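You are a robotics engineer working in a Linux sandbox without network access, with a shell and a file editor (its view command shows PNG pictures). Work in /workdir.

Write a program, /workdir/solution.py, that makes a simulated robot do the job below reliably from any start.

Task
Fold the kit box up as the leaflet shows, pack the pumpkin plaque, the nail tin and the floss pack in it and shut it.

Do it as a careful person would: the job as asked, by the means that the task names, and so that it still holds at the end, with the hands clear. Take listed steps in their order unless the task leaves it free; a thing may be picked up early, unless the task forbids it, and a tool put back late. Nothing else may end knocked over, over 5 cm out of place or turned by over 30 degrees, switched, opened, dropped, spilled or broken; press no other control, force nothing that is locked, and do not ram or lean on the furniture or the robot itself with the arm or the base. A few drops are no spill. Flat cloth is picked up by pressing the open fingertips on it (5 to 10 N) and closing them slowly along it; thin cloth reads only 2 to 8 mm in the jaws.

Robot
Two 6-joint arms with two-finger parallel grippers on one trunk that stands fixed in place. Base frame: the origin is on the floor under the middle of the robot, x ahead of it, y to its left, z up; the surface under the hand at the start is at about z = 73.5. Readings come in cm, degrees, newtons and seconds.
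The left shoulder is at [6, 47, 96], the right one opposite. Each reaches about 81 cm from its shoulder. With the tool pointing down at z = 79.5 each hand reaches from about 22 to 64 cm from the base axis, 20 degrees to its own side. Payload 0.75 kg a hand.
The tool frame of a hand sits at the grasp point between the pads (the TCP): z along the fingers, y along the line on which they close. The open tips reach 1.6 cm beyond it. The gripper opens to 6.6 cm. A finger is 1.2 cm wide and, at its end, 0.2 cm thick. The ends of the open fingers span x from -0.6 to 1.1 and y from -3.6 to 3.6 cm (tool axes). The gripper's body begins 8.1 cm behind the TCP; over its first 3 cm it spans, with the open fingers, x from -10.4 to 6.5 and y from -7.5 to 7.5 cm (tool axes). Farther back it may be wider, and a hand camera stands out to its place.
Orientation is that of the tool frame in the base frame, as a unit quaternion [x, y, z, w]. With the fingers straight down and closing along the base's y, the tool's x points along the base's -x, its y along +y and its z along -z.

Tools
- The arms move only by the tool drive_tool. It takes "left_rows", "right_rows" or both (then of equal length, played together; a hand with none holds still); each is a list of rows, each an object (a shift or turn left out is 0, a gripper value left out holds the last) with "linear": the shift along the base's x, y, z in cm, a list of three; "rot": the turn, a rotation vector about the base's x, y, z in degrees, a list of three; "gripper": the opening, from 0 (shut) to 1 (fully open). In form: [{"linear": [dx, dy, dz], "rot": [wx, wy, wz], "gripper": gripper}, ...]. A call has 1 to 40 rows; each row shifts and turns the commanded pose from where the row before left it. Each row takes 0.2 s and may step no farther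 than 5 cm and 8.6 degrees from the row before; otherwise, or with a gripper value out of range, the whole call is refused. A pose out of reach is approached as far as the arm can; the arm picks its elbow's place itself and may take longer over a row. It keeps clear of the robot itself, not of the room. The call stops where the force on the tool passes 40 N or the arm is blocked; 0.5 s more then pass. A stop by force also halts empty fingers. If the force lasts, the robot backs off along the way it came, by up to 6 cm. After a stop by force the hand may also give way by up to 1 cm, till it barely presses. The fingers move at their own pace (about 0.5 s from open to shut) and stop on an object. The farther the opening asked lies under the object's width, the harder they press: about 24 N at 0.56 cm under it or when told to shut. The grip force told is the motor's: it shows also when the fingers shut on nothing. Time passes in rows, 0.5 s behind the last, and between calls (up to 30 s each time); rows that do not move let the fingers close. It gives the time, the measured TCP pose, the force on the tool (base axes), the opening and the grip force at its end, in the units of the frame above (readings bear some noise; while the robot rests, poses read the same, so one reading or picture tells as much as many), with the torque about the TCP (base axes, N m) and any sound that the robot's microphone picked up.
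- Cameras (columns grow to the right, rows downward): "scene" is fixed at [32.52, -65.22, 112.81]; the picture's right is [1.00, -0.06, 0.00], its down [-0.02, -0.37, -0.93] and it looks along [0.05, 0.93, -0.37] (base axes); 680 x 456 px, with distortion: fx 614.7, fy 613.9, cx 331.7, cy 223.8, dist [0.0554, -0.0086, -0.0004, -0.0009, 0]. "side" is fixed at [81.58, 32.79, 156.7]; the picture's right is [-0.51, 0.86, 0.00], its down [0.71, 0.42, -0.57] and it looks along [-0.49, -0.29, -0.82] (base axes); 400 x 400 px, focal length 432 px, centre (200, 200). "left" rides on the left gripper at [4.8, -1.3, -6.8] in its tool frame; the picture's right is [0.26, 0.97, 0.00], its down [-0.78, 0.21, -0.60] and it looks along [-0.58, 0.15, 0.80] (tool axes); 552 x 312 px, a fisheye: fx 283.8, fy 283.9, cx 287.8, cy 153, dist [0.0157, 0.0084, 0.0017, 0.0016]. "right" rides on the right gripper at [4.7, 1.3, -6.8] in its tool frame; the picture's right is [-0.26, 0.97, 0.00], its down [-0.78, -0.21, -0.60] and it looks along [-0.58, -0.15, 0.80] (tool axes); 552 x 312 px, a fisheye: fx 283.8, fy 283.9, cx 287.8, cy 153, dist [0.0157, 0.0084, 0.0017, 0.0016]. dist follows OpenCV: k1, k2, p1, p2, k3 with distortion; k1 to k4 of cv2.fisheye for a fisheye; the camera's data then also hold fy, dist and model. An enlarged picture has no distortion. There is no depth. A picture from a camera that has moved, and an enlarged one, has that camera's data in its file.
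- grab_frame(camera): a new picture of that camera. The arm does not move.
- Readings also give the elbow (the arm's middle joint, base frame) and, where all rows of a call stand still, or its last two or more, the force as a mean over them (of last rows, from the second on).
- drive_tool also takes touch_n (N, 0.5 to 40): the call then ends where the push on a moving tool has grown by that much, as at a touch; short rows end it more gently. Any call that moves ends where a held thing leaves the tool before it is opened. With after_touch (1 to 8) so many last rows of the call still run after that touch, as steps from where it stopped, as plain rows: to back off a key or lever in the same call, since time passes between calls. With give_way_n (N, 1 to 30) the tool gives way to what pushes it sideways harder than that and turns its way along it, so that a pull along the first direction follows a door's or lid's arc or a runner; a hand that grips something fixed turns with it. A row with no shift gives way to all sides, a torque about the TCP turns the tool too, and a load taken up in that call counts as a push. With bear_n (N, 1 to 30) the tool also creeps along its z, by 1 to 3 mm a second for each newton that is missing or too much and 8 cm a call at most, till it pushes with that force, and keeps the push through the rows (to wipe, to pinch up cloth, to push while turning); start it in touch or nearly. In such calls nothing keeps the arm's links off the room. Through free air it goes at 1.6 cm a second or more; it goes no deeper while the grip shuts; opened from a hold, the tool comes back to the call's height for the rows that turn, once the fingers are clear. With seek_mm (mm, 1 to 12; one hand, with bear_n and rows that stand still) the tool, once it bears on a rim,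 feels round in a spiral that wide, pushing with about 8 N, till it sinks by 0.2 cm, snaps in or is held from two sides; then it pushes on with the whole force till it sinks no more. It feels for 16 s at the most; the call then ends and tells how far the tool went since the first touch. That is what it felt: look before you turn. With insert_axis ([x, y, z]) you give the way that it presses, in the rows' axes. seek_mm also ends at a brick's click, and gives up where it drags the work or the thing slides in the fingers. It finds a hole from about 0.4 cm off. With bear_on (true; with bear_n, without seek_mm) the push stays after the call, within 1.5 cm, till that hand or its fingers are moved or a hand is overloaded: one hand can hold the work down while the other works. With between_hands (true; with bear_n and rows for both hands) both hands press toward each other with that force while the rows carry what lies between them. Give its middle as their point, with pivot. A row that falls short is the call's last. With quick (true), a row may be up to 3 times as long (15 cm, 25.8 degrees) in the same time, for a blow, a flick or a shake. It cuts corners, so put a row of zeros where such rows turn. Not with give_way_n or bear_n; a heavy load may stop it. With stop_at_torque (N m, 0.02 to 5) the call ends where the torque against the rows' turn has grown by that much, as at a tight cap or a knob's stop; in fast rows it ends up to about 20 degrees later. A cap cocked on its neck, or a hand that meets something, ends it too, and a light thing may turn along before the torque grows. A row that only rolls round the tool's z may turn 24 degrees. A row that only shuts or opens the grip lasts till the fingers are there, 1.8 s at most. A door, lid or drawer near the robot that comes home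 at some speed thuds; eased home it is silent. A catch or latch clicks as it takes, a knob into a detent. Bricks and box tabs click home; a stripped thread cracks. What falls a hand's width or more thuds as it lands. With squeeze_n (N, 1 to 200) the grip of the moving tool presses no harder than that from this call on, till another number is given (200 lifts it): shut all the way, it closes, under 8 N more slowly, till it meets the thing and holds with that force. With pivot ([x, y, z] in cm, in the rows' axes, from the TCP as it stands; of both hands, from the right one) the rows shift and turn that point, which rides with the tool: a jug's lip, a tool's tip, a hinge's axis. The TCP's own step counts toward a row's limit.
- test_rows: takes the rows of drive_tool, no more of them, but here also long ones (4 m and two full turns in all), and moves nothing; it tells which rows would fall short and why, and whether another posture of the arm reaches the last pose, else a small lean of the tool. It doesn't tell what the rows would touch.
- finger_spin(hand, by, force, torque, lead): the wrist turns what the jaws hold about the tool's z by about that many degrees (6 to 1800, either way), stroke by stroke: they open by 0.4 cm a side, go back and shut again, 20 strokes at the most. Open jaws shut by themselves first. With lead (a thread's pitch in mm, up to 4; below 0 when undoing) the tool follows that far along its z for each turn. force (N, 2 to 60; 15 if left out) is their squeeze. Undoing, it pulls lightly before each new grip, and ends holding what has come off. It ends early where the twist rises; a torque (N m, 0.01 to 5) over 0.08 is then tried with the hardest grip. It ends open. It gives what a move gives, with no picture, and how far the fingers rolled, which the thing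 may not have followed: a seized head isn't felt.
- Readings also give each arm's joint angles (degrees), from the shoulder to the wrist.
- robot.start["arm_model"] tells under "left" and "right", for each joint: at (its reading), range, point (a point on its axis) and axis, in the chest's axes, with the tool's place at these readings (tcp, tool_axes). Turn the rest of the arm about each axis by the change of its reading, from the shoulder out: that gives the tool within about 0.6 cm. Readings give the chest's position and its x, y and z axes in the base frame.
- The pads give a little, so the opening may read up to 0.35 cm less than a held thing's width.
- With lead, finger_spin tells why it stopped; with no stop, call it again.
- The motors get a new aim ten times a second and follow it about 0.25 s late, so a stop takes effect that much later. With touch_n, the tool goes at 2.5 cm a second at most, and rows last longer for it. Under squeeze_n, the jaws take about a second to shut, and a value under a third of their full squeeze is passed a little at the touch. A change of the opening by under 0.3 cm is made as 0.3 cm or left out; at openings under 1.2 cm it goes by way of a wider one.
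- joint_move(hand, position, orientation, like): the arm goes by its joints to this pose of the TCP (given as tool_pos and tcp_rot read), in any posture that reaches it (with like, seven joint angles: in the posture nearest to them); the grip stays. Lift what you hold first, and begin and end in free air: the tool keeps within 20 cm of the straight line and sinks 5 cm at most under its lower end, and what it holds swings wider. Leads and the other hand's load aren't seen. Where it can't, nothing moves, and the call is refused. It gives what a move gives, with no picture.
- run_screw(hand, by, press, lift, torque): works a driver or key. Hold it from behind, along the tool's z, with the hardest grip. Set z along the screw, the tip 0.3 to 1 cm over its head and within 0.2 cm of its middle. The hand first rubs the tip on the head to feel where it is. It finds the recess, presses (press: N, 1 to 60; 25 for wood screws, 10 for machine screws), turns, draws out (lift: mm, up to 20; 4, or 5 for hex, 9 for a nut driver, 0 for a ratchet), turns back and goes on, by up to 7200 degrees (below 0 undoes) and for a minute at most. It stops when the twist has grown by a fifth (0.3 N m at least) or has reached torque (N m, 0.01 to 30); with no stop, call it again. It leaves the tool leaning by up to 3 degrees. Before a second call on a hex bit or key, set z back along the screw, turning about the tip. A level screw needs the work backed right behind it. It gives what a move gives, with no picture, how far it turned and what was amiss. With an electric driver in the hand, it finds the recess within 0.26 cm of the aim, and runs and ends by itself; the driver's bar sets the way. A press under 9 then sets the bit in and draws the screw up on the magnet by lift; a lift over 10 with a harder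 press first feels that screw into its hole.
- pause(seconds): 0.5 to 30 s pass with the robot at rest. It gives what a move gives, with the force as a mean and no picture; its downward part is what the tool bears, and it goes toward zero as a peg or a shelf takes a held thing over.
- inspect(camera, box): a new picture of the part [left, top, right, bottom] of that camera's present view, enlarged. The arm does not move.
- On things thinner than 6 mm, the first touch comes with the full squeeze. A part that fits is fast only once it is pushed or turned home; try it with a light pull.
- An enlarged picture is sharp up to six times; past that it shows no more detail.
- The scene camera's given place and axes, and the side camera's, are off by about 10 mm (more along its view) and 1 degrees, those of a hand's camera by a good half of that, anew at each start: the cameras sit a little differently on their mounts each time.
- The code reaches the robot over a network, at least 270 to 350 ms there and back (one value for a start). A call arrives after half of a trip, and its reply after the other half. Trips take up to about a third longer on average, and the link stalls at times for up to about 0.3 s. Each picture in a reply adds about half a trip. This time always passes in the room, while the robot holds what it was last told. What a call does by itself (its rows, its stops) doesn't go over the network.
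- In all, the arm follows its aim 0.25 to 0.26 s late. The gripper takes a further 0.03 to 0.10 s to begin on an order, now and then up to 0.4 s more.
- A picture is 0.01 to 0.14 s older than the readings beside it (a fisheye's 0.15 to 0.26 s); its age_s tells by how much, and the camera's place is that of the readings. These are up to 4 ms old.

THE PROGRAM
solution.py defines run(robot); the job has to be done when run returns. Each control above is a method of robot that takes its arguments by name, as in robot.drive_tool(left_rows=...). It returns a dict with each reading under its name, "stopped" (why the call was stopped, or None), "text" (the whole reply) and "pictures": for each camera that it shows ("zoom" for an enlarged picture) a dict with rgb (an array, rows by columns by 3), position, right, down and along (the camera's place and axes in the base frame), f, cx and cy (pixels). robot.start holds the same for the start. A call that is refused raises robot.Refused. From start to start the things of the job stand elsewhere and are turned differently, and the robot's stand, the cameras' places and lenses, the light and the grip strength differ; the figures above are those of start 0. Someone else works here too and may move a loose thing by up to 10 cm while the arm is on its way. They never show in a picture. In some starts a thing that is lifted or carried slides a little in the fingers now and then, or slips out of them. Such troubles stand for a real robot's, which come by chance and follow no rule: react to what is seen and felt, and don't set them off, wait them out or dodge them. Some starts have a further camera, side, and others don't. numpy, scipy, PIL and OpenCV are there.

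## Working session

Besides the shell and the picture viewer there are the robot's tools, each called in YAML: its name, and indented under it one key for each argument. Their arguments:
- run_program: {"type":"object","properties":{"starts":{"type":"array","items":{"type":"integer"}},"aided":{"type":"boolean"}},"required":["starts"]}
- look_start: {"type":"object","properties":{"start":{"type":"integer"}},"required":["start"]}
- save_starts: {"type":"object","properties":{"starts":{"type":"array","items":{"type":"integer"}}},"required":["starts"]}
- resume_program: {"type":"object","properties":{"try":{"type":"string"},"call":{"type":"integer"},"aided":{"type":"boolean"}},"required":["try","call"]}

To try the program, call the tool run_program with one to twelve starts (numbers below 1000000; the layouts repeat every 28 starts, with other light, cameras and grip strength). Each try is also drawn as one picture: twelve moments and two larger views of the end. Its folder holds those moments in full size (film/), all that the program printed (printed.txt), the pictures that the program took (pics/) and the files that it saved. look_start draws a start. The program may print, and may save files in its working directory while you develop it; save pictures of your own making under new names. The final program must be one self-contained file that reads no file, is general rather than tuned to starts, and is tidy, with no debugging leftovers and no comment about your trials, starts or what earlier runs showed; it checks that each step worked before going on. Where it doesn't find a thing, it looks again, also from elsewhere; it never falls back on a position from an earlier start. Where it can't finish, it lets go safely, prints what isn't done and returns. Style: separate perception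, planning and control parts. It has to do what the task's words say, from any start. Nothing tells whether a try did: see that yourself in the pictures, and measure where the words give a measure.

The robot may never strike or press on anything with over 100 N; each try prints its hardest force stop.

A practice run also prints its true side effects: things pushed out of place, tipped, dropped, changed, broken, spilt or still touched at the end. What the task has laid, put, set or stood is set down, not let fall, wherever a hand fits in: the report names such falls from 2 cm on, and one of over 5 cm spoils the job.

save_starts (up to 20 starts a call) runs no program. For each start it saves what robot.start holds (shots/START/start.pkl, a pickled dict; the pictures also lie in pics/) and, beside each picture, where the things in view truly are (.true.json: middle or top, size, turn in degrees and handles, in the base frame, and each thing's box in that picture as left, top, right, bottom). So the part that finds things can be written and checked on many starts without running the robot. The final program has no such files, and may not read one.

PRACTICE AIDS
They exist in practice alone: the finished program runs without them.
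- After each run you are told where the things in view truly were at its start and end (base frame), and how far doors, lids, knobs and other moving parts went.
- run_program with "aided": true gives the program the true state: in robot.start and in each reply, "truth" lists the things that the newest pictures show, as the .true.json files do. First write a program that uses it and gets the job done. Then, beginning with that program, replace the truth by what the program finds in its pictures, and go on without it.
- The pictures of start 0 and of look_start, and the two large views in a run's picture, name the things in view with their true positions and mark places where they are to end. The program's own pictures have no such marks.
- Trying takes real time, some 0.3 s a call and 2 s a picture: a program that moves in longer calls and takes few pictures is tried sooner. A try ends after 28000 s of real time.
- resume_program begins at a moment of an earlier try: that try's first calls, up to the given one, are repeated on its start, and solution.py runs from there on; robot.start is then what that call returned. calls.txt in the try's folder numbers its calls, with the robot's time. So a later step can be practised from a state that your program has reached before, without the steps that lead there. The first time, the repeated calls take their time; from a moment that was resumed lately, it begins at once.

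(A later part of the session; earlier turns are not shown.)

```bash
cd /workdir && cp -r src old/src_090 && for s in 0 1 2 3 4 5 6 7 8 9 12 15; do echo "== $s $(wc -l < runs/090_start$s/log.txt)"; grep -E "STOP|WITHDRAW|FAIL|DONE|SETUP" runs/090_start$s/log.txt | cut -c1-230; done
```

```text
== 0 255
66 SETUP [44.4 12.6 -6.7] [-0.2 0.1 -1.3] [-0.0 0.2 0.7] [-0.1 0.1 -2.3] 166s
124 STOP stopped in row 6 (left hand): the held thing left the tool; the commanded pose is now the measured one
711 WITHDRAW Trouble('the box is not as expected')
811 STOP stopped in row 13 (right hand): the arm was blocked (hand on something outside); the commanded pose is now the
811 WITHDRAW Trouble('a move fell short: stopped in row 13 (right hand): the arm was blocked (hand on something outside); the commanded pose is now the measured on
826 FAIL Trouble('the box is not as expected') [('experiment', 2135), ('work', 1994), ('fold_tray', 1933), ('lock_front', 1918), ('observe', 1825), ('g', 2052), ('observe', 1764)]
826 WITHDRAW Trouble('the box is not as expected')
== 1 236
80 SETUP [31.4 17.8 11.3] [-0.1 -0.0 -1.3] [-0.0 -0.2 0.7] [-0.1 -0.1 1.7] 194s
583 STOP stopped in row 7 (left hand): the held thing left the tool; the commanded pose is now the measured one
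612 STOP stopped in row 6 (left hand): the held thing left the tool; the commanded pose is now the measured one
690 STOP stopped in row 7 (left hand): the held thing left the tool; the commanded pose is now the measured one
702 STOP stopped in row 8 (left hand): the held thing left the tool; the commanded pose is now the measured one
753 STOP stopped in row 6 (right hand): the held thing left the tool; the commanded pose is now the measured one
753 WITHDRAW Trouble('a move fell short: stopped in row 6 (right hand): the held thing left the tool; the commanded pose is now the measured one')
891 DONE 2339s
== 2 261
46 SETUP [27.8 21.1 -23.9] [0.0 -0.0 -1.1] [-0.0 0.1 -1.1] [-0.2 0.1 0.9] 141s
100 WITHDRAW Trouble('the box is not as expected')
114 STOP stopped in row 5 (left hand): the held thing left the tool; the commanded pose is now the measured one
155 STOP stopped in row 3 (left hand): the held thing left the tool; the commanded pose is now the measured one
206 STOP stopped in row 8 (left hand): the held thing left the tool; the commanded pose is now the measured one
208 STOP stopped in row 4 (left hand): the held thing left the tool; the commanded pose is now the measured one
259 STOP stopped in row 5 (left hand): the held thing left the tool; the commanded pose is now the measured one
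310 STOP stopped in row 2 (left hand): the force on the tool passed its limit at 49 N (the readings are from after the 
310 WITHDRAW Trouble('a move fell short: stopped in row 2 (left hand): the force on the tool passed its limit at 49 N (the readings are from after the stop); the c
577 STOP stopped in row 4 (left hand): the held thing left the tool; the commanded pose is now the measured one
595 STOP stopped in row 7 (left hand): the held thing left the tool; the commanded pose is now the measured one
691 STOP stopped in row 2 (left hand): the force on the tool passed its limit at 44 N (the readings are from after the 
691 WITHDRAW Trouble('a move fell short: stopped in row 2 (left hand): the force on the tool passed its limit at 44 N (the readings are from after the stop); the c
702 STOP stopped in row 8 (left hand): the force on the tool passed its limit at 42 N (the readings are from after the 
702 WITHDRAW Trouble('a move fell short: stopped in row 8 (left hand): the force on the tool passed its limit at 42 N (the readings are from after the stop); the c
751 STOP stopped in row 5 (left hand): the held thing left the tool; the commanded pose is now the measured one
763 STOP stopped in row 7 (left hand): the held thing left the tool; the commanded pose is now the measured one
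790 WITHDRAW Trouble('the item was not grasped')
938 DONE 2665s
== 3 50
46 SETUP [31.1 12.5 8.1] [-0.0 0.1 -1.1] [-0.1 0.1 -1.1] [-0.0 0.0 -0.1] 146s
136 STOP stopped in row 4 (left hand): the held thing left the tool; the commanded pose is now the measured one
197 STOP stopped in row 4 (left hand): the held thing left the tool; the commanded pose is now the measured one
255 STOP stopped in row 5 (left hand): the force on the tool passed its limit at 52 N (the readings are from after the 
255 WITHDRAW Trouble('a move fell short: stopped in row 5 (left hand): the force on the tool passed its limit at 52 N (the readings are from after the stop); the c
262 STOP stopped in row 5 (left hand): the force on the tool passed its limit at 57 N (the readings are from after the 
262 WITHDRAW Trouble('a move fell short: stopped in row 5 (left hand): the force on the tool passed its limit at 57 N (the readings are from after the stop); the c
269 STOP stopped in row 5 (left hand): the force on the tool passed its limit at 59 N (the readings are from after the 
269 WITHDRAW Trouble('a move fell short: stopped in row 5 (left hand): the force on the tool passed its limit at 59 N (the readings are from after the stop); the c
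276 STOP stopped in row 4 (left hand): the force on the tool passed its limit at 46 N (the readings are from after the 
276 WITHDRAW Trouble('a move fell short: stopped in row 4 (left hand): the force on the tool passed its limit at 46 N (the readings are from after the stop); the c
283 STOP stopped in row 5 (left hand): the force on the tool passed its limit at 55 N (the readings are from after the 
283 WITHDRAW Trouble('a move fell short: stopped in row 5 (left hand): the force on the tool passed its limit at 55 N (the readings are from after the stop); the c
290 STOP stopped in row 5 (left hand): the force on the tool passed its limit at 63 N (the readings are from after the 
290 WITHDRAW Trouble('a move fell short: stopped in row 5 (left hand): the force on the tool passed its limit at 63 N (the readings are from after the stop); the c
297 STOP stopped in row 5 (left hand): the force on the tool passed its limit at 57 N (the readings are from after the 
297 WITHDRAW Trouble('a move fell short: stopped in row 5 (left hand): the force on the tool passed its limit at 57 N (the readings are from after the stop); the c
304 STOP stopped in row 4 (left hand): the force on the tool passed its limit at 44 N (the readings are from after the 
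304 WITHDRAW Trouble('a move fell short: stopped in row 4 (left hand): the force on the tool passed its limit at 44 N (the readings are from after the stop); the c
309 FAIL Trouble('the left back ear does not stay folded') [('experiment', 2135), ('work', 1994), ('fold_tray', 1928), ('bend', 1890)]
309 WITHDRAW Trouble('the left back ear does not stay folded')
== 4 244
46 SETUP [27.7 4.1 16.3] [-0.1 0.3 -0.3] [-0.0 0.0 -1.3] [-0.1 0.1 1.7] 133s
518 STOP stopped in row 1 (left hand): the held thing left the tool; the commanded pose is now the measured one
621 STOP stopped in row 8 (left hand): the held thing left the tool; the commanded pose is now the measured one
655 STOP stopped in row 7 (left hand): the held thing left the tool; the commanded pose is now the measured one
706 WITHDRAW Trouble('the item was not grasped')
867 DONE 2328s
== 5 229
46 SETUP [31.1 20.8 8.8] [0.0 0.1 1.2] [0.0 0.1 0.2] [-0.0 0.1 0.2] 140s
559 STOP stopped in row 1 (left hand): the held thing left the tool; the commanded pose is now the measured one
661 STOP stopped in row 1 (left hand): the held thing left the tool; the commanded pose is now the measured one
702 STOP stopped in row 6 (left hand): the force on the tool passed its limit at 43 N (the readings are from after the 
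702 WITHDRAW Trouble('a move fell short: stopped in row 6 (left hand): the force on the tool passed its limit at 43 N (the readings are from after the stop); the c
876 DONE 2414s
== 6 229
46 SETUP [34.5 17.1 38.1] [-0.1 -0.0 0.9] [-0.1 0.2 -0.1] [-0.2 0.1 0.9] 141s
86 STOP stopped in row 8 (left hand): the held thing left the tool; the commanded pose is now the measured one
207 STOP stopped in row 5 (left hand): the held thing left the tool; the commanded pose is now the measured one
550 STOP stopped in row 1 (left hand): the held thing left the tool; the commanded pose is now the measured one
561 STOP stopped in row 7 (left hand): the held thing left the tool; the commanded pose is now the measured one
734 STOP stopped in row 4 (left hand): the held thing left the tool; the commanded pose is now the measured one
895 FAIL Trouble('the floss pack does not get into the box') [('experiment', 2135), ('work', 1998), ('pack', 1956)]
895 WITHDRAW Trouble('the floss pack does not get into the box')
== 7 243
60 SETUP [31.0 16.4 26.8] [-0.0 -0.0 -7.8] [-0.0 0.1 0.2] [0.0 -0.3 -1.8] 161s
374 STOP stopped in row 3 (left hand): the force on the tool passed its limit at 42 N (the readings are from after the 
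374 WITHDRAW Trouble('a move fell short: stopped in row 3 (left hand): the force on the tool passed its limit at 42 N (the readings are from after the stop); the c
533 STOP stopped in row 1 (left hand): the force on the tool passed its limit at 43 N (the readings are from after the 
533 WITHDRAW Trouble('a move fell short: stopped in row 1 (left hand): the force on the tool passed its limit at 43 N (the readings are from after the stop); the c
743 WITHDRAW Trouble('the item slipped out')
876 DONE 2298s
== 8 270
46 SETUP [28.3 8.9 44.4] [-0.1 -0.1 2.6] [-0.2 0.0 0.6] [-0.1 -0.2 0.6] 135s
63 STOP stopped in row 5 (left hand): the held thing left the tool; the commanded pose is now the measured one
171 STOP stopped in row 6 (left hand): the held thing left the tool; the commanded pose is now the measured one
551 STOP stopped in row 1 (left hand): the held thing left the tool; the commanded pose is now the measured one
763 STOP stopped in row 8 (left hand): the held thing left the tool; the commanded pose is now the measured one
763 WITHDRAW Trouble('a move fell short: stopped in row 8 (left hand): the held thing left the tool; the commanded pose is now the measured one')
940 DONE 2451s
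== 9 227
46 SETUP [32.6 17.0 -0.2] [-0.0 0.1 -0.8] [0.1 -0.1 2.2] [-0.1 0.2 -0.8] 138s
139 STOP stopped in row 5 (left hand): the held thing left the tool; the commanded pose is now the measured one
230 STOP stopped in row 4 (left hand): the held thing left the tool; the commanded pose is now the measured one
525 STOP stopped in row 5 (left hand): the held thing left the tool; the commanded pose is now the measured one
537 STOP stopped in row 7 (left hand): the held thing left the tool; the commanded pose is now the measured one
558 STOP stopped in row 6 (left hand): the held thing left the tool; the commanded pose is now the measured one
592 STOP stopped in row 8 (left hand): the held thing left the tool; the commanded pose is now the measured one
689 STOP stopped in row 4 (left hand): the held thing left the tool; the commanded pose is now the measured one
701 STOP stopped in row 1 (left hand): the held thing left the tool; the commanded pose is now the measured one
863 DONE 2269s
== 12 258
67 SETUP [37.4 5.9 -12.2] [-0.1 0.0 4.2] [-0.1 0.1 0.2] [0.0 0.1 -0.8] 175s
235 STOP stopped in row 4 (left hand): the held thing left the tool; the commanded pose is now the measured one
527 STOP stopped in row 4 (left hand): the held thing left the tool; the commanded pose is now the measured one
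538 STOP stopped in row 7 (left hand): the held thing left the tool; the commanded pose is now the measured one
568 STOP stopped in row 4 (left hand): the held thing left the tool; the commanded pose is now the measured one
681 STOP stopped in row 5 (left hand): the held thing left the tool; the commanded pose is now the measured one
884 DONE 2401s
== 15 261
46 SETUP [33.0 15.1 72.6] [-0.1 0.0 3.4] [0.1 0.2 0.4] [-0.2 -0.0 -1.6] 141s
236 STOP stopped in row 9 (left hand): the force on the tool passed its limit at 40 N (the readings are from after the 
236 WITHDRAW Trouble('a move fell short: stopped in row 9 (left hand): the force on the tool passed its limit at 40 N (the readings are from after the stop); the c
560 STOP stopped in row 7 (left hand): the held thing left the tool; the commanded pose is now the measured one
588 STOP stopped in row 5 (left hand): the held thing left the tool; the commanded pose is now the measured one
692 STOP stopped in row 7 (left hand): the held thing left the tool; the commanded pose is now the measured one
721 WITHDRAW Trouble('a move fell short: row 4 (row 4: joint 2 at its end (1 is at the shoulder); short by 0.6 cm and 0.0 degrees)')
730 WITHDRAW Trouble('a move fell short: row 5 (row 5: joint 2 at its end (1 is at the shoulder); short by 0.5 cm and 0.0 degrees)')
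809 WITHDRAW Trouble('a move fell short: row 5 (row 5: joint 2 at its end (1 is at the shoulder); short by 0.5 cm and 0.0 degrees)')
820 WITHDRAW Trouble('a move fell short: row 5 (row 5: joint 2 at its end (1 is at the shoulder); short by 0.5 cm and 0.0 degrees)')
908 WITHDRAW Trouble('a move fell short: row 4 (row 4: joint 5 at its end (1 is at the shoulder); short by 0.4 cm and 1.0 degrees)')
926 WITHDRAW Trouble('the box is not as expected')
937 FAIL Trouble('the box is not as expected') [('experiment', 2135), ('work', 2000), ('shut_lid', 1981), ('observe', 1825), ('g', 2052), ('observe', 1764)]
937 WITHDRAW Trouble('the box is not as expected')
```

View /workdir/runs/090_start9/film.png

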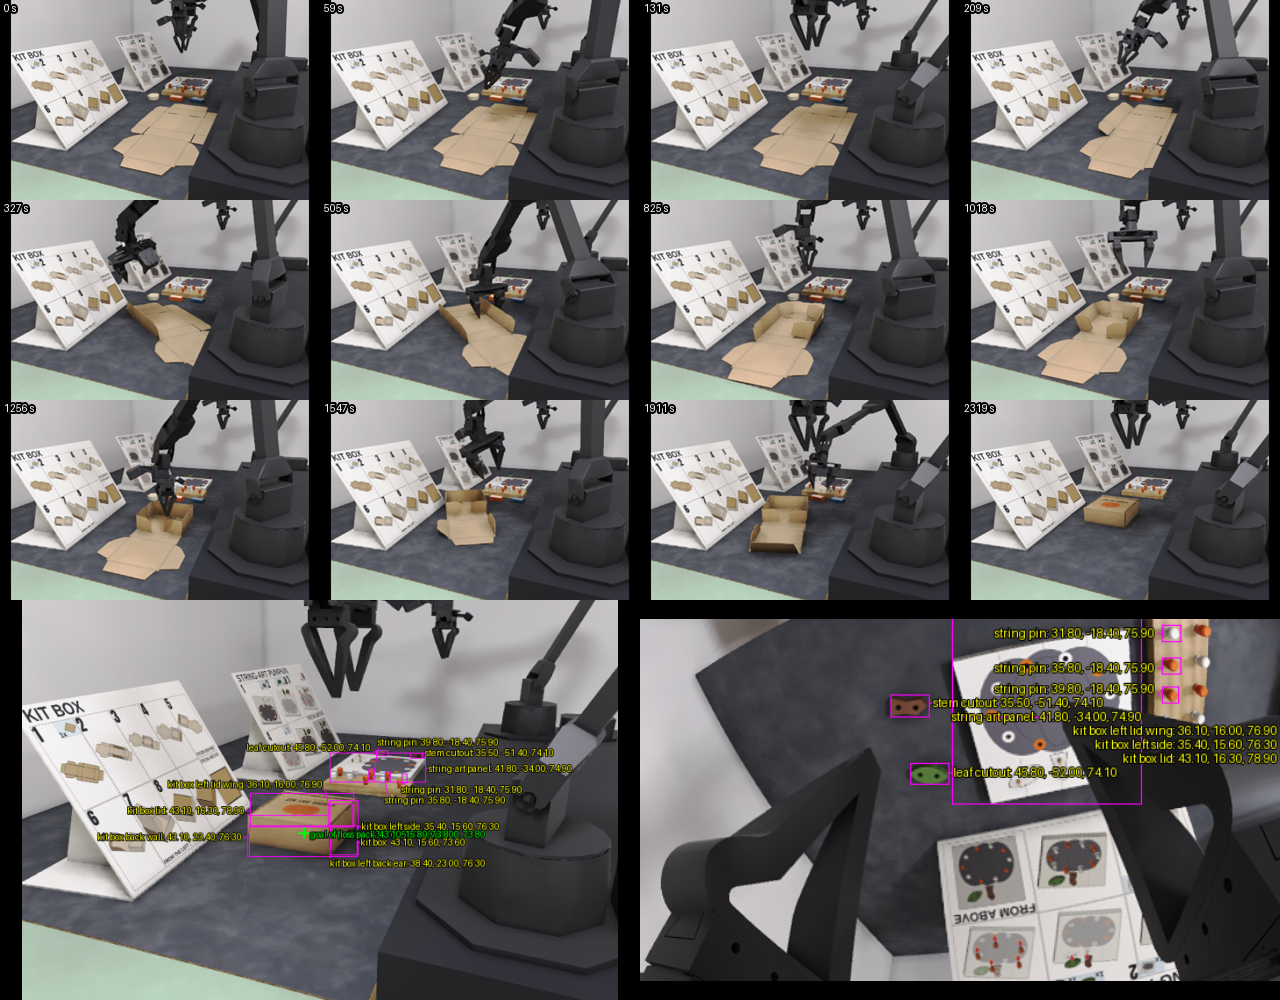

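```bash
cd /workdir && cut -c1-150 runs/090_start0/log.txt | grep -v "held thing" | sed -n 1,150p
```

```text
66 SETUP [44.4 12.6 -6.7] [-0.2 0.1 -1.3] [-0.0 0.2 0.7] [-0.1 0.1 -2.3] 166s
88 scoop3 m0.9 ls=20/21 ^49 e [-0.0 -0.1 -0.5] 0.99/372/74
88 place [45.2 12.2 -6.2] -> [40.7 14.2 -6.2] 0.2 -> 3.0 1.5
96 slide4 m4.8 e [0.0 0.0 -0.8] 0.99/335/99
107 hoist3 m2.7 ls=31/32 ^68 e [0.0 -0.1 -0.8] 0.96/336/77
117 press20 m2.3 ls=62/63 ^123 e [-0.1 0.0 0.1] 0.97/296/80
128 press21 m1.1 ls=73/75 ^135 e [-0.2 -0.0 -0.7] 0.96/267/90
128 place [45.3 13.2 -6.4] -> [37.8 17.2 33.6] 0.1 -> 5.9 5.7
136 lead8 m3.1 e [-0.1 -0.1 -0.5] 0.93/283/99
146 press20 m5.8 ls=79/82 ^144 e [0.0 -0.0 -0.8] 0.91/289/43
156 press20 m5.8 ls=82/85 ^146 e [-0.2 0.1 0.1] 0.88/259/38
178 scoop3 m5.7 rs=20/20 ^47 e [0.0 -0.1 -0.7] 0.93/309/62
189 hoist3 m5.8 rs=32/31 ^67 e [0.1 -0.1 -0.1] 0.97/359/75
199 press20 m5.6 rs=61/61 ^117 e [0.1 0.1 -0.9] 0.94/294/58
209 press21 m5.6 rs=77/78 ^141 e [0.0 0.0 -0.2] 0.95/282/64
219 press19 m5.6 rs=82/83 ^144 e [0.1 0.1 -0.3] 0.96/287/68
219 place [35.5 16.8 32.0] -> [40.0 20.8 -32.0] -1.7 -> 6.1 6.1
227 lead11 m4.5 e [-0.2 -0.1 -0.4] 0.97/295/99
248 scoop3 m6.0 in=1/20 ^48 e [0.4 0.3 -0.3] 0.72/272/23
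269 scoop3 m6.2 in=20/31 ^71 e [0.4 0.3 -0.7] 0.77/292/31
280 hoist3 m6.2 in=46/54 ^104 e [0.4 0.3 -0.6] 0.78/287/51
282 left ls=83/84 ^84 e [0.0 0.0 -0.7] 0.92/277/71 OFF in46/54
291 press14 m4.8 ls=83/85 lfe=30/29 ^59 e [0.2 -0.1 -0.6] 0.85/249/20 OFF in46/54
300 press14 m5.7 ls=83/85 lfe=43/42 ^85 e [0.2 -0.1 -0.5] 0.81/253/15 OFF in46/54
310 press18 m6.0 ls=72/74 lfe=75/76 ^141 e [0.1 -0.1 -0.3] 0.86/261/8 OFF in46/54
319 press13 m5.6 ls=83/85 lbe=23/22 ^48 e [-0.2 -0.2 -0.1] 0.90/276/13
328 press14 m5.5 ls=83/85 lbe=40/38 ^76 e [-0.1 -0.2 -0.4] 0.88/251/14
338 press18 m6.4 ls=75/77 lbe=76/76 ^141 e [-0.2 -0.3 0.1] 0.83/272/13
340 left rs=81/81 ^81 e [-0.2 -0.2 0.2] 0.88/300/96
349 press14 m5.9 rs=81/83 rfe=26/27 ^56 e [0.1 0.0 -0.9] 0.89/375/17 OFF in46/54
358 press14 m6.5 rs=81/82 rfe=42/43 ^84 e [0.1 -0.0 -0.2] 0.86/296/15 OFF in46/54
368 press18 m3.3 rs=69/69 rfe=77/77 ^142 e [-0.1 -0.1 -0.4] 0.83/277/8 OFF lfe75/66 in46/54
379 press12 m1.5 rs=83/83 rbe=24/23 ^48 e [0.1 -0.0 -0.5] 0.77/261/5 0.76/448/15 OFF lfe75/66
388 press14 m3.8 rs=83/83 rbe=40/39 ^80 e [-0.0 -0.1 -0.0] 0.85/266/19 OFF lfe75/66
399 press18 m3.8 rs=74/74 rbe=76/75 ^141 e [-0.1 -0.1 -0.2] 0.82/282/7 OFF lbe76/61 lfe75/66
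401 left ls=75/76 lfe=66/66 ^66 e [0.0 -0.1 -0.3] 0.87/245/16 OFF lbe76/61 in46/54
411 press20 m5.1 ls=71/72 lfe=90/92 ^169 e [0.1 -0.0 -0.5] 0.86/294/9 OFF lbe76/61 in46/54
413 left rs=74/74 rfe=75/77 ^77 e [0.1 0.0 -0.6] 0.86/241/9 OFF lbe76/61 in46/54
413 place [41.1 23.5 -45.3] -> [41.1 19.5 18.7] -1.3 -> 5.3 2.5
420 lead11 m1.5 e [-0.1 -0.2 -0.1] 0.88/258/99 OFF lbe76/61 in46/54
431 press20 m5.3 rs=69/69 rfe=89/91 ^165 e [0.1 0.0 -0.9] 0.87/285/7 OFF lbe76/61 in46/54
433 left ls=69/72 ^72 e [0.2 -0.0 -0.8] 0.82/239/40 OFF lbe76/61 in46/54
441 press5 m5.9 ls=85/85 ^92 e [-0.1 -0.1 -0.5] 0.85/302/58 OFF lbe76/61 in46/54
443 left rs=69/69 ^69 e [-0.1 -0.1 -0.3] 0.83/260/57 OFF lbe76/61 in46/54
451 press5 m5.6 rs=82/83 ^90 e [-0.2 -0.0 -0.3] 0.87/319/56 OFF lbe76/61 in46/53
451 place [41.1 19.7 18.9] -> [41.1 19.7 -5.1] -4.0 -> 2.6 2.6
458 lead6 m4.1 e [-0.2 0.0 -0.2] 0.80/283/99 OFF lbe76/61
461 right e [0.0 0.3 -0.5] 0.86/328/99 OFF lbe76/61 in46/53
464 left e [-0.2 0.0 -0.3] 0.80/287/99 OFF lbe76/61
464 TRACE front top inner m2.7
466    l [-0.0 8.1 1.7] F -0 -0 1 | 0 1 53  | [0.0 0.0 0.0]
467    l [-0.1 8.1 0.5] F -0 -1 10 | 0 1 53  | [0.0 0.0 0.0]
468    l [-0.1 8.1 0.5] F -1 0 25 | 0 1 53  | [0.0 0.0 0.0]
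470    r [-0.0 -11.3 1.5] F -1 -3 1 | 0 1 53  | [0.0 0.0 0.0]
471    r [-0.7 -0.5 6.9] F -3 -7 1 | 4 -0 54  | [0.0 0.0 0.0]
472    r [-0.2 -8.9 10.7] F 0 -0 -1 | 4 -0 54  | [0.0 0.0 0.0]
473    l [0.1 8.0 7.0] F -1 0 -3 | 4 -0 54  | [0.1 0.0 0.0]
476 left fr=4/4 in=49/54 ^54 e [0.1 0.1 -0.3] 0.89/301/34 OFF lbe76/61
479 right e [-0.0 0.2 -0.6] 0.87/342/99 OFF lbe76/61
482 left e [-0.2 -0.0 -0.4] 0.81/286/99 OFF lbe76/61
482 TRACE front top inner m2.7
484    l [0.1 8.0 1.9] F 0 -1 1 | 4 -0 54  | [0.0 -0.0 0.0]
485    l [0.1 8.0 0.5] F 5 -3 14 | 4 -0 54  | [0.0 -0.0 0.0]
486    l [0.1 8.0 0.5] F 6 -3 19 | 4 -0 54  | [0.0 -0.0 0.0]
488    r [-0.0 -11.2 1.8] F -2 -3 1 | 4 -0 54  | [-0.1 -0.0 0.0]
489    r [-0.8 -0.4 7.0] F -5 -6 1 | 12 -0 55  | [-0.1 -0.0 0.0]
490    r [-0.1 -8.9 10.8] F -0 1 -2 | 12 -0 53  | [-0.1 -0.0 0.0]
491    l [-0.1 7.9 7.0] F 1 -0 -3 | 12 -0 53  | [-0.1 -0.0 0.0]
494 left fr=13/12 in=46/53 ^55 e [0.2 0.1 -0.2] 0.88/300/40 OFF lbe76/61
497 right e [0.0 0.3 -0.4] 0.84/330/99 OFF lbe76/61 in46/53
500 left e [0.1 0.1 -0.3] 0.82/303/99 OFF lbe76/61 in46/53
500 TRACE front top inner m2.7
502    l [-0.2 7.9 1.8] F 2 -0 2 | 12 -0 53  | [0.0 0.0 0.0]
503    l [-0.1 8.1 0.5] F -4 2 16 | 12 -0 53  | [0.1 -0.1 0.0]
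504    l [-0.1 8.1 0.4] F -3 2 27 | 12 -0 53  | [0.1 -0.1 0.0]
506    r [-0.2 -11.4 1.8] F -2 -3 2 | 12 -0 53  | [0.1 -0.1 0.0]
507    r [0.0 -0.8 7.0] F -5 -8 2 | 58 6 82  | [0.2 -0.1 0.0]
508    r [-0.1 -8.9 10.9] F 1 2 -2 | 26 1 55  | [0.2 -0.1 0.0]
509    l [-0.0 8.0 7.0] F -0 0 -1 | 26 1 55  | [0.2 -0.1 0.0]
512 left fr=27/26 in=50/55 ^82 e [0.1 0.1 -0.3] 0.83/291/44 OFF lbe76/61
515 right e [-0.0 0.3 -0.5] 0.85/333/99 OFF lbe76/61
518 left e [-0.0 0.0 -0.3] 0.82/299/99 OFF lbe76/61
518 TRACE front top inner left side right side left front ear right front ear m2.5
520    l [0.0 8.0 1.7] F 2 -0 2 | 26 1 55 84 83 90 91  | [0.0 -0.0 0.0]
521    l [0.0 8.0 0.5] F 1 -1 11 | 26 1 55 84 83 90 91  | [0.0 -0.0 0.0]
522    l [0.0 8.1 0.5] F 2 -1 24 | 26 1 55 84 83 90 91  | [0.0 -0.0 0.0]
524    r [0.2 -8.3 3.2] F -2 -3 2 | 26 1 55 84 83 90 91  | [0.0 -0.0 0.0]
525    r [-1.0 1.7 3.8] F 2 -1 9 | 13 2 62 92 83 86 91  | [0.0 -0.0 0.0]
526    l [0.1 5.1 7.7] F -3 1 1 | 12 2 63 92 83 86 91  | [0.0 -0.0 0.0]
527    l [-0.1 4.7 4.6] F -2 2 0 | 12 2 63 92 83 87 91  | [0.0 -0.0 0.0]
528    r [-1.0 1.7 3.8] F 1 -1 9 | 12 2 63 92 83 87 91  | [0.0 -0.0 0.0]
529    l [-0.8 3.7 3.4] F -1 1 2 | 12 2 63 92 83 87 91  | [-0.1 -0.0 0.0]
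530    r [-1.0 1.7 3.8] F 2 -0 16 | 12 2 63 92 83 87 91  | [-0.1 -0.0 0.0]
531    l [-1.3 2.0 2.5] F -3 1 2 | 12 2 63 92 83 87 91  | [-0.1 -0.0 0.0]
532    r [-1.0 1.7 3.8] F 1 -1 17 | 12 2 64 92 83 87 91  | [-0.1 -0.0 0.0]
533    l [-1.4 1.0 2.2] F -4 2 2 | 12 2 64 92 83 87 88  | [-0.1 -0.0 0.0]
534    r [-1.0 1.7 3.8] F 2 0 16 | 12 2 64 92 83 87 88  | [-0.1 -0.0 0.0]
535    l [-1.4 0.7 1.9] F -2 4 1 | 12 2 64 92 83 87 85  | [-0.1 -0.0 0.0]
536    r [-1.0 1.7 3.8] F 2 -1 17 | 12 2 64 92 83 87 85  | [-0.1 -0.0 0.0]
537    l [-1.1 0.6 1.6] F -2 7 1 | 12 2 64 92 83 87 85  | [-0.1 -0.0 0.0]
538    r [-1.0 1.7 3.8] F 1 -3 20 | 12 2 65 92 83 88 85  | [-0.2 -0.0 0.0]
539    l [-0.9 0.6 1.6] F -1 10 2 | 12 2 65 92 83 88 84  | [-0.2 -0.0 0.0]
540    r [-1.0 1.7 3.8] F 1 -4 25 | 11 2 65 92 83 88 84  | [-0.2 -0.0 1.0]
541    l [-0.8 0.6 1.5] F -2 12 2 | 11 2 65 92 83 88 84  | [-0.2 -0.0 1.0]
542    r [-1.0 1.7 3.8] F 1 -4 30 | 11 2 65 92 83 88 84  | [-0.2 -0.0 1.0]
543    l [-0.8 0.5 1.5] F -1 16 3 | 11 2 65 92 83 88 83  | [-0.2 -0.0 1.0]
544    r [-1.0 1.7 3.8] F -0 -7 31 | 11 2 65 92 83 88 83  | [-0.2 -0.0 1.0]
545    l [0.0 4.1 2.6] F 3 -2 -3 | 11 2 65 92 83 88 83  | [-0.2 -0.0 1.0]
546    l [-0.1 7.0 9.0] F -0 -0 -2 | 11 2 65 92 83 88 83  | [-0.2 -0.0 1.0]
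547    r [-0.0 0.2 10.7] F -3 -7 -0 | 20 1 55 85 83 87 83  | [-0.1 0.1 1.0]
554 left fr=17/20 in=33/55 to=21/1 ^6 e [0.1 -0.0 -0.3] 0.40/132/41 0.79/611/82 0.79/949/99 OFF lbe76/61 rfe89/83
556 left ls=84/85 ^92 e [0.0 0.0 -0.1] 0.84/329/73 OFF lbe76/61 to21/1 in33/55 rfe89/83
560 left ls=84/85 lfe=87/87 ^90 e [0.0 -0.1 -0.2] 0.83/274/5 0.83/602/14 OFF lbe76/61 to21/1 in33/55 rfe89/83
562 left ls=84/85 lbe=62/61 ^61 e [-0.2 -0.1 -0.3] 0.87/224/9 OFF in33/55 rfe89/83
564 left rs=82/83 ^83 e [-0.1 -0.1 -0.2] 0.84/323/45 OFF to21/1 in33/55 rfe89/83
568 left rs=83/83 rfe=82/83 ^91 e [-0.1 -0.0 -0.3] 0.83/306/4 0.80/578/10 OFF to21/1 in33/55
572 left rs=82/83 rbe=77/75 ^75 e [-0.2 -0.1 -0.2] 0.81/267/1 0.79/551/9
583 press20 m3.3 rs=72/72 rfe=93/94 ^164 e [0.1 -0.1 -0.9] 0.86/277/12 OFF to21/1 in33/54
585 left ls=83/85 ^85 e [0.2 -0.2 -0.9] 0.87/268/24 OFF to21/1 in33/54
593 press5 m5.5 rs=82/83 ^90 e [0.1 0.0 -0.0] 0.86/285/53 OFF to21/1 in33/54
596 right e [0.1 0.3 -0.1] 0.89/342/99 OFF to21/1 in33/54
599 left e [0.0 0.0 0.1] 0.87/307/99 OFF to21/1 in33/54
599 TRACE front top inner m2.5
601    l [-0.0 7.9 1.8] F 1 -0 1 | 19 1 54  | [0.0 0.0 0.0]
602    l [-0.2 8.0 0.5] F 0 1 14 | 19 1 54  | [0.0 0.0 0.0]
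603    l [-0.2 8.0 0.5] F -1 0 21 | 19 1 54  | [0.0 0.0 0.0]
605    r [-0.1 -11.7 1.9] F -2 -2 1 | 19 1 54  | [0.0 0.0 0.0]
606    r [0.0 -0.8 6.9] F -3 -8 1 | 69 4 68  | [0.0 0.0 0.0]
607    r [-0.1 -8.9 10.7] F 1 1 -3 | 32 1 55  | [0.0 0.0 0.0]
608    l [-0.2 7.9 7.1] F -0 0 -2 | 32 1 55  | [0.0 0.0 0.0]
611 left fr=27/32 in=39/55 ^68 e [0.1 0.0 0.1] 0.84/284/7 OFF to21/1
614 right e [0.1 0.3 -0.1] 0.85/331/99 OFF to21/1 in39/55
617 left e [0.1 -0.0 0.1] 0.88/312/99 OFF to21/1 in39/55
617 TRACE front top inner left side right side left front ear right front ear m2.3
619    l [-0.1 8.0 1.7] F 1 -0 2 | 32 1 55 85 83 87 94  | [0.0 0.0 0.0]
620    l [0.0 8.0 0.5] F 1 -2 8 | 32 1 55 85 83 87 94  | [0.0 0.0 0.0]
621    l [0.1 8.0 0.5] F 2 -3 19 | 32 1 55 85 83 87 94  | [0.0 0.0 0.0]
623    r [0.1 -7.8 3.6] F -2 -3 2 | 32 1 55 85 83 87 94  | [0.0 0.0 0.0]
624    r [-0.8 2.2 5.3] F 2 -1 16 | 45 9 114 90 89 90 97  | [0.0 0.0 1.0]
625    l [0.1 5.2 7.6] F -2 2 1 | 45 9 114 90 89 93 100  | [0.0 0.0 1.0]
626    l [-0.1 4.6 4.7] F -2 1 2 | 45 9 114 90 89 94 100  | [0.0 0.0 1.0]
627    r [-0.8 2.2 5.3] F 2 0 15 | 45 9 114 90 89 94 100  | [0.0 0.0 1.0]
628    l [-0.7 3.6 3.5] F -2 1 1 | 45 9 114 90 89 94 100  | [0.0 0.0 1.0]
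629    r [-0.8 2.2 5.3] F 3 1 19 | 45 9 114 90 89 94 100  | [0.0 0.0 1.0]
630    l [-1.2 2.0 2.6] F -2 1 2 | 45 9 114 90 89 94 100  | [0.0 0.0 1.0]
631    r [-0.8 2.2 5.3] F 2 0 18 | 45 9 114 90 89 94 100  | [0.0 0.0 1.0]
632    l [-1.1 1.5 2.2] F -3 5 1 | 44 9 114 90 89 92 94  | [0.0 0.0 1.0]
633    r [-0.8 2.2 5.3] F 0 -4 20 | 44 9 114 90 89 92 92  | [0.0 0.0 1.0]
634    l [-0.9 1.1 2.0] F -2 6 1 | 44 9 114 90 90 92 91  | [0.0 0.0 1.0]
635    r [-0.8 2.2 5.3] F -3 -10 21 | 44 9 114 90 90 91 89  | [0.0 0.0 1.0]
```

```bash
cd /workdir && cut -c1-170 runs/090_start3/log.txt | grep -v "held thing" | sed -n 8,26p; echo; cut -c1-150 runs/090_start6/log.txt | grep -v "held thing" | grep -v "^[0-9]*    [lr] " | sed -n '58,200p'
```

```text
110 place [27.6 12.3 8.7] -> [30.6 12.3 72.7] -6.2 -> 3.2 3.2
117 lead11 m4.7 e [0.0 -0.2 0.5] 0.94/262/99
139 scoop3 m3.3 ls=20/20 ^47 e [-0.0 -0.2 0.5] 0.95/315/55
150 hoist3 m3.6 ls=31/30 ^62 e [0.0 -0.1 0.6] 0.98/319/54
160 press20 m3.3 ls=80/80 ^93 e [-0.0 -0.1 0.3] 0.87/269/74 OFF lbe0/-30
170 press20 m2.7 ls=82/83 ^147 e [-0.0 -0.1 -0.1] 0.89/267/51 OFF lbe0/-12 lfe0/-7
170 place [32.1 16.8 78.0] -> [33.6 16.8 -10.0] -3.5 -> 3.8 3.8
177 lead14 m1.5 e [-0.2 0.0 0.7] 0.87/229/99 OFF lbe0/-32
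200 scoop3 m3.7 in=19/21 ^48 e [0.1 -0.2 0.6] 0.83/330/28 OFF lbe0/-31 lfe0/-7
211 hoist3 m3.7 in=32/34 ^70 e [-0.0 -0.2 -0.3] 0.84/342/48 OFF lbe0/-31 lfe0/-7
213 left ls=76/79 ^79 e [-0.0 -0.1 -0.4] 0.86/294/39 OFF lbe0/-31 lfe0/-7
223 press19 m2.4 ls=85/86 ^151 e [-0.0 -0.1 -0.3] 0.81/244/52 OFF lbe0/-32 lfe0/-15
232 press14 m1.8 ls=85/86 lfe=29/28 ^57 e [-0.0 -0.1 -0.1] 0.83/215/14 OFF lbe0/-32
241 press14 m3.9 ls=85/86 lfe=44/44 ^85 e [-0.0 -0.1 0.0] 0.90/344/11 OFF lbe0/-32
253 press18 m6.2 ls=79/81 lfe=80/80 ^150 e [-0.1 -0.1 -0.1] 0.87/290/5 0.86/495/21 OFF lbe0/-31
255 STOP stopped in row 5 (left hand): the force on the tool passed its limit at 52 N (the readings are from after the 
255 WITHDRAW Trouble('a move fell short: stopped in row 5 (left hand): the force on the tool passed its limit at 52 N (the readings are from after the stop); the c
260 press13 m2.8 ls=80/82 lbe=1/-30 ^-30 e [-0.2 0.0 0.0] 0.88/288/9
262 STOP stopped in row 5 (left hand): the force on the tool passed its limit at 57 N (the readings are from after the 

469 TRACE front top inner left side right side left front ear right front ear m3.2
491 SOUND click, click
499 left fr=86/90 ^91 e [-0.0 0.1 0.3] 0.77/306/99 OFF lbe76/64
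501 left lbe=67/64 ^64 e [-0.0 0.2 0.5] 0.87/232/14
513 press20 m5.5 lbe=97/95 ^172 e [0.1 0.1 -0.4] 0.90/314/5 0.85/602/13
515 left rbe=78/76 ^76 e [0.1 0.0 -0.3] 0.92/283/16
525 press20 m3.0 rbe=96/98 ^172 e [0.0 0.0 0.2] 0.91/282/7
525 place [38.0 12.2 8.3] -> [36.5 0.2 -15.7] 0.0 -> 3.4 3.4
532 lead9 m4.4 e [-0.1 -0.0 -0.5] 0.77/230/99
553 scoop3 m3.4 lw=22/23 ^56 e [0.1 0.1 -0.3] 0.91/277/30
565 hoist3 m2.7 lw=41/42 ^85 e [-0.0 0.1 0.1] 0.83/291/42
565 place [38.9 -0.7 -17.8] -> [41.9 5.3 38.2] -0.6 -> 3.7 2.5
572 lead11 m3.8 e [0.0 0.1 -0.1] 0.74/199/99
593 scoop3 m3.8 rw=21/22 ^49 e [0.0 -0.1 0.4] 0.88/187/24
604 hoist3 m3.6 rw=30/32 ^64 e [-0.1 0.1 0.4] 0.91/306/30
606 left lw=42/42 ^42 e [-0.1 -0.0 0.3] 0.88/230/29
606 place [40.9 3.8 40.5] -> [43.9 7.8 16.5] -2.8 -> 2.5 2.6
613 lead6 m3.1 e [0.0 0.0 -0.6] 0.79/231/99
623 press18 m2.4 lw=64/66 ^127 e [-0.0 0.1 -0.5] 0.82/328/34
633 press22 m2.7 lw=86/89 ^162 e [-0.1 0.0 0.4] 0.87/307/12
643 press19 m3.0 lw=97/96 ^172 e [-0.0 0.0 -0.6] 0.86/319/20
645 left rw=32/32 ^32 e [0.1 0.1 -0.2] 0.89/328/14
645 place [44.2 7.9 18.0] -> [42.7 5.9 34.0] 0.5 -> 3.1 3.0
652 lead5 m4.2 e [0.0 0.1 -0.1] 0.78/245/99
662 press20 m3.1 rw=54/55 ^106 e [0.0 0.1 -0.0] 0.91/266/36
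673 press23 m3.1 rw=87/89 ^159 e [-0.1 -0.1 -0.5] 0.78/265/35 OFF lw97/78
683 press19 m3.2 rw=94/98 ^171 e [-0.1 -0.1 -0.3] 0.77/265/28 OFF lw97/78
683 place [42.1 5.0 35.8] -> [33.1 -1.0 -12.2] 0.5 -> 4.4 4.4
694 lead10 m1.2 e [-0.2 -0.0 -0.1] 0.35/97/99 0.21/145/99 0.83/829/2 OFF rfe79/90 lfe80/90
714 scoop3 m4.2 fl=29/27 ^57 e [0.0 -0.1 0.4] 0.91/252/33 OFF lfe80/90
725 hoist3 m4.7 fl=24/23 ^46 e [-0.0 0.1 -0.2] 0.91/293/17
737 hoist3 m4.7 fl=39/39 ^77 e [0.0 0.2 -0.5] 0.91/300/22
747 press18 m5.0 fl=62/64 ^123 e [-0.0 0.1 -0.7] 0.85/279/22
747 place [32.7 -3.6 -12.6] -> [31.2 6.4 -36.6] -0.8 -> 6.0 2.6
754 lead8 m0.9 e [0.0 -0.1 0.4] 0.81/340/99 OFF rfe79/90 lfe80/90
754 haul pumpkin plaque left -0.7 w 5.7 lean 40.0 [57.8 3.9 92.0] -> [28.0 26.0 0.0]
756 find pumpkin plaque [-0.2 -0.0 0.9] 1.0
756 TRACE
767 find pumpkin plaque [0.1 0.0 1.9] 1.0
767 place [30.9 6.1 -37.5] -> [30.9 4.1 -45.5] 0.5 -> 3.7 2.8
774 lead4 m1.0 e [-0.1 -0.1 -0.3] 0.81/337/99 OFF rfe79/90 lfe80/90
774 haul pumpkin plaque left 2.1 w 5.3 lean 0.0 [27.9 25.9 2.0] -> [32.8 6.2 44.8]
776 left e [-0.1 -0.1 -0.3] 0.83/340/99 OFF rfe79/90 lfe80/90
778 find pumpkin plaque [0.1 -0.1 -0.1] 1.0
778 TRACE
788 find pumpkin plaque None 
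790 find pumpkin plaque None 
792 find pumpkin plaque [0.2 -0.0 6.9] 0.9
792 haul nail tin right 2.0 w 3.8 lean 0.0 [43.8 -14.2 2.0] -> [26.7 3.8 -135.1]
795 right e [0.0 0.0 -0.6] 0.82/298/99 OFF rfe79/90 lfe80/90
798 find nail tin [-0.4 0.1 -2.1] 0.6
798 TRACE
809 find nail tin [-0.2 -0.1 -0.1] 0.6
809 haul floss pack right 2.2 w 3.4 lean 15.0 [48.5 -3.8 -137.0] -> [46.0 -8.0 150.0]
812 find floss pack [-0.1 0.0 -2.1] 0.3
812 TRACE
823 find floss pack [-0.1 0.0 -1.1] 0.4
823 haul floss pack right 2.5 w 3.4 lean 0.0 [45.6 -8.0 150.0] -> [30.4 0.2 44.6]
826 right e [0.0 -0.0 -0.6] 0.80/302/99 OFF rfe79/90 lfe80/90
828 find floss pack None 
831 find floss pack [-0.0 0.1 -1.1] 0.3
831 haul floss pack right 2.5 w 3.4 lean 0.0 [45.7 -7.9 150.0] -> [30.4 0.2 44.6]
834 right e [0.0 0.0 -0.5] 0.80/303/99 OFF rfe79/90 lfe80/90
836 find floss pack None 
839 find floss pack [-0.1 0.0 -1.1] 0.4
839 haul floss pack right 2.5 w 3.4 lean 0.0 [45.6 -8.0 150.0] -> [30.4 0.2 44.6]
842 right e [0.0 -0.0 -0.6] 0.81/305/99 OFF rfe79/90 lfe80/90
844 find floss pack None 
847 find floss pack [-0.1 0.0 -1.1] 0.4
847 haul floss pack right 2.5 w 3.4 lean 0.0 [45.6 -8.0 150.0] -> [30.4 0.2 44.5]
850 right e [0.0 0.0 -0.5] 0.80/300/99 OFF rfe79/90 lfe80/90
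852 find floss pack None 
855 find floss pack [-0.1 0.0 -1.1] 0.4
855 haul floss pack right 2.5 w 3.4 lean 0.0 [45.6 -8.0 150.0] -> [30.4 0.2 44.6]
858 right e [0.0 0.0 -0.5] 0.79/301/99 OFF rfe79/90 lfe80/90
860 find floss pack None 
863 find floss pack [-0.1 0.0 -1.1] 0.4
863 haul floss pack right 2.5 w 3.4 lean 0.0 [45.6 -8.0 150.0] -> [30.4 0.2 44.6]
866 right e [0.0 0.0 -0.5] 0.80/303/99 OFF rfe79/90 lfe80/90
868 find floss pack None 
871 find floss pack [-0.0 0.1 -1.1] 0.3
871 haul floss pack right 2.5 w 3.4 lean 0.0 [45.7 -7.9 150.0] -> [30.4 0.2 44.6]
874 right e [0.0 0.1 -0.5] 0.82/302/99 OFF rfe79/90 lfe80/90
876 find floss pack None 
879 find floss pack [0.0 -0.0 -1.1] 0.4
879 haul floss pack right 2.5 w 3.4 lean 0.0 [45.7 -8.0 150.0] -> [30.5 0.2 44.6]
882 right e [0.0 0.0 -0.6] 0.80/297/99 OFF rfe79/90 lfe80/90
884 find floss pack None 
887 find floss pack [0.0 -0.0 -1.1] 0.4
887 haul floss pack right 2.5 w 3.4 lean 0.0 [45.7 -8.0 150.0] -> [30.4 0.2 44.5]
890 right e [0.0 0.0 -0.5] 0.81/306/99 OFF rfe79/90 lfe80/90
892 find floss pack None 
895 find floss pack [-0.1 0.0 -1.1] 0.4
895 FAIL Trouble('the floss pack does not get into the box') [('experiment', 2135), ('work', 1998), ('pack', 1956)]
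895 WITHDRAW Trouble('the floss pack does not get into the box')
```

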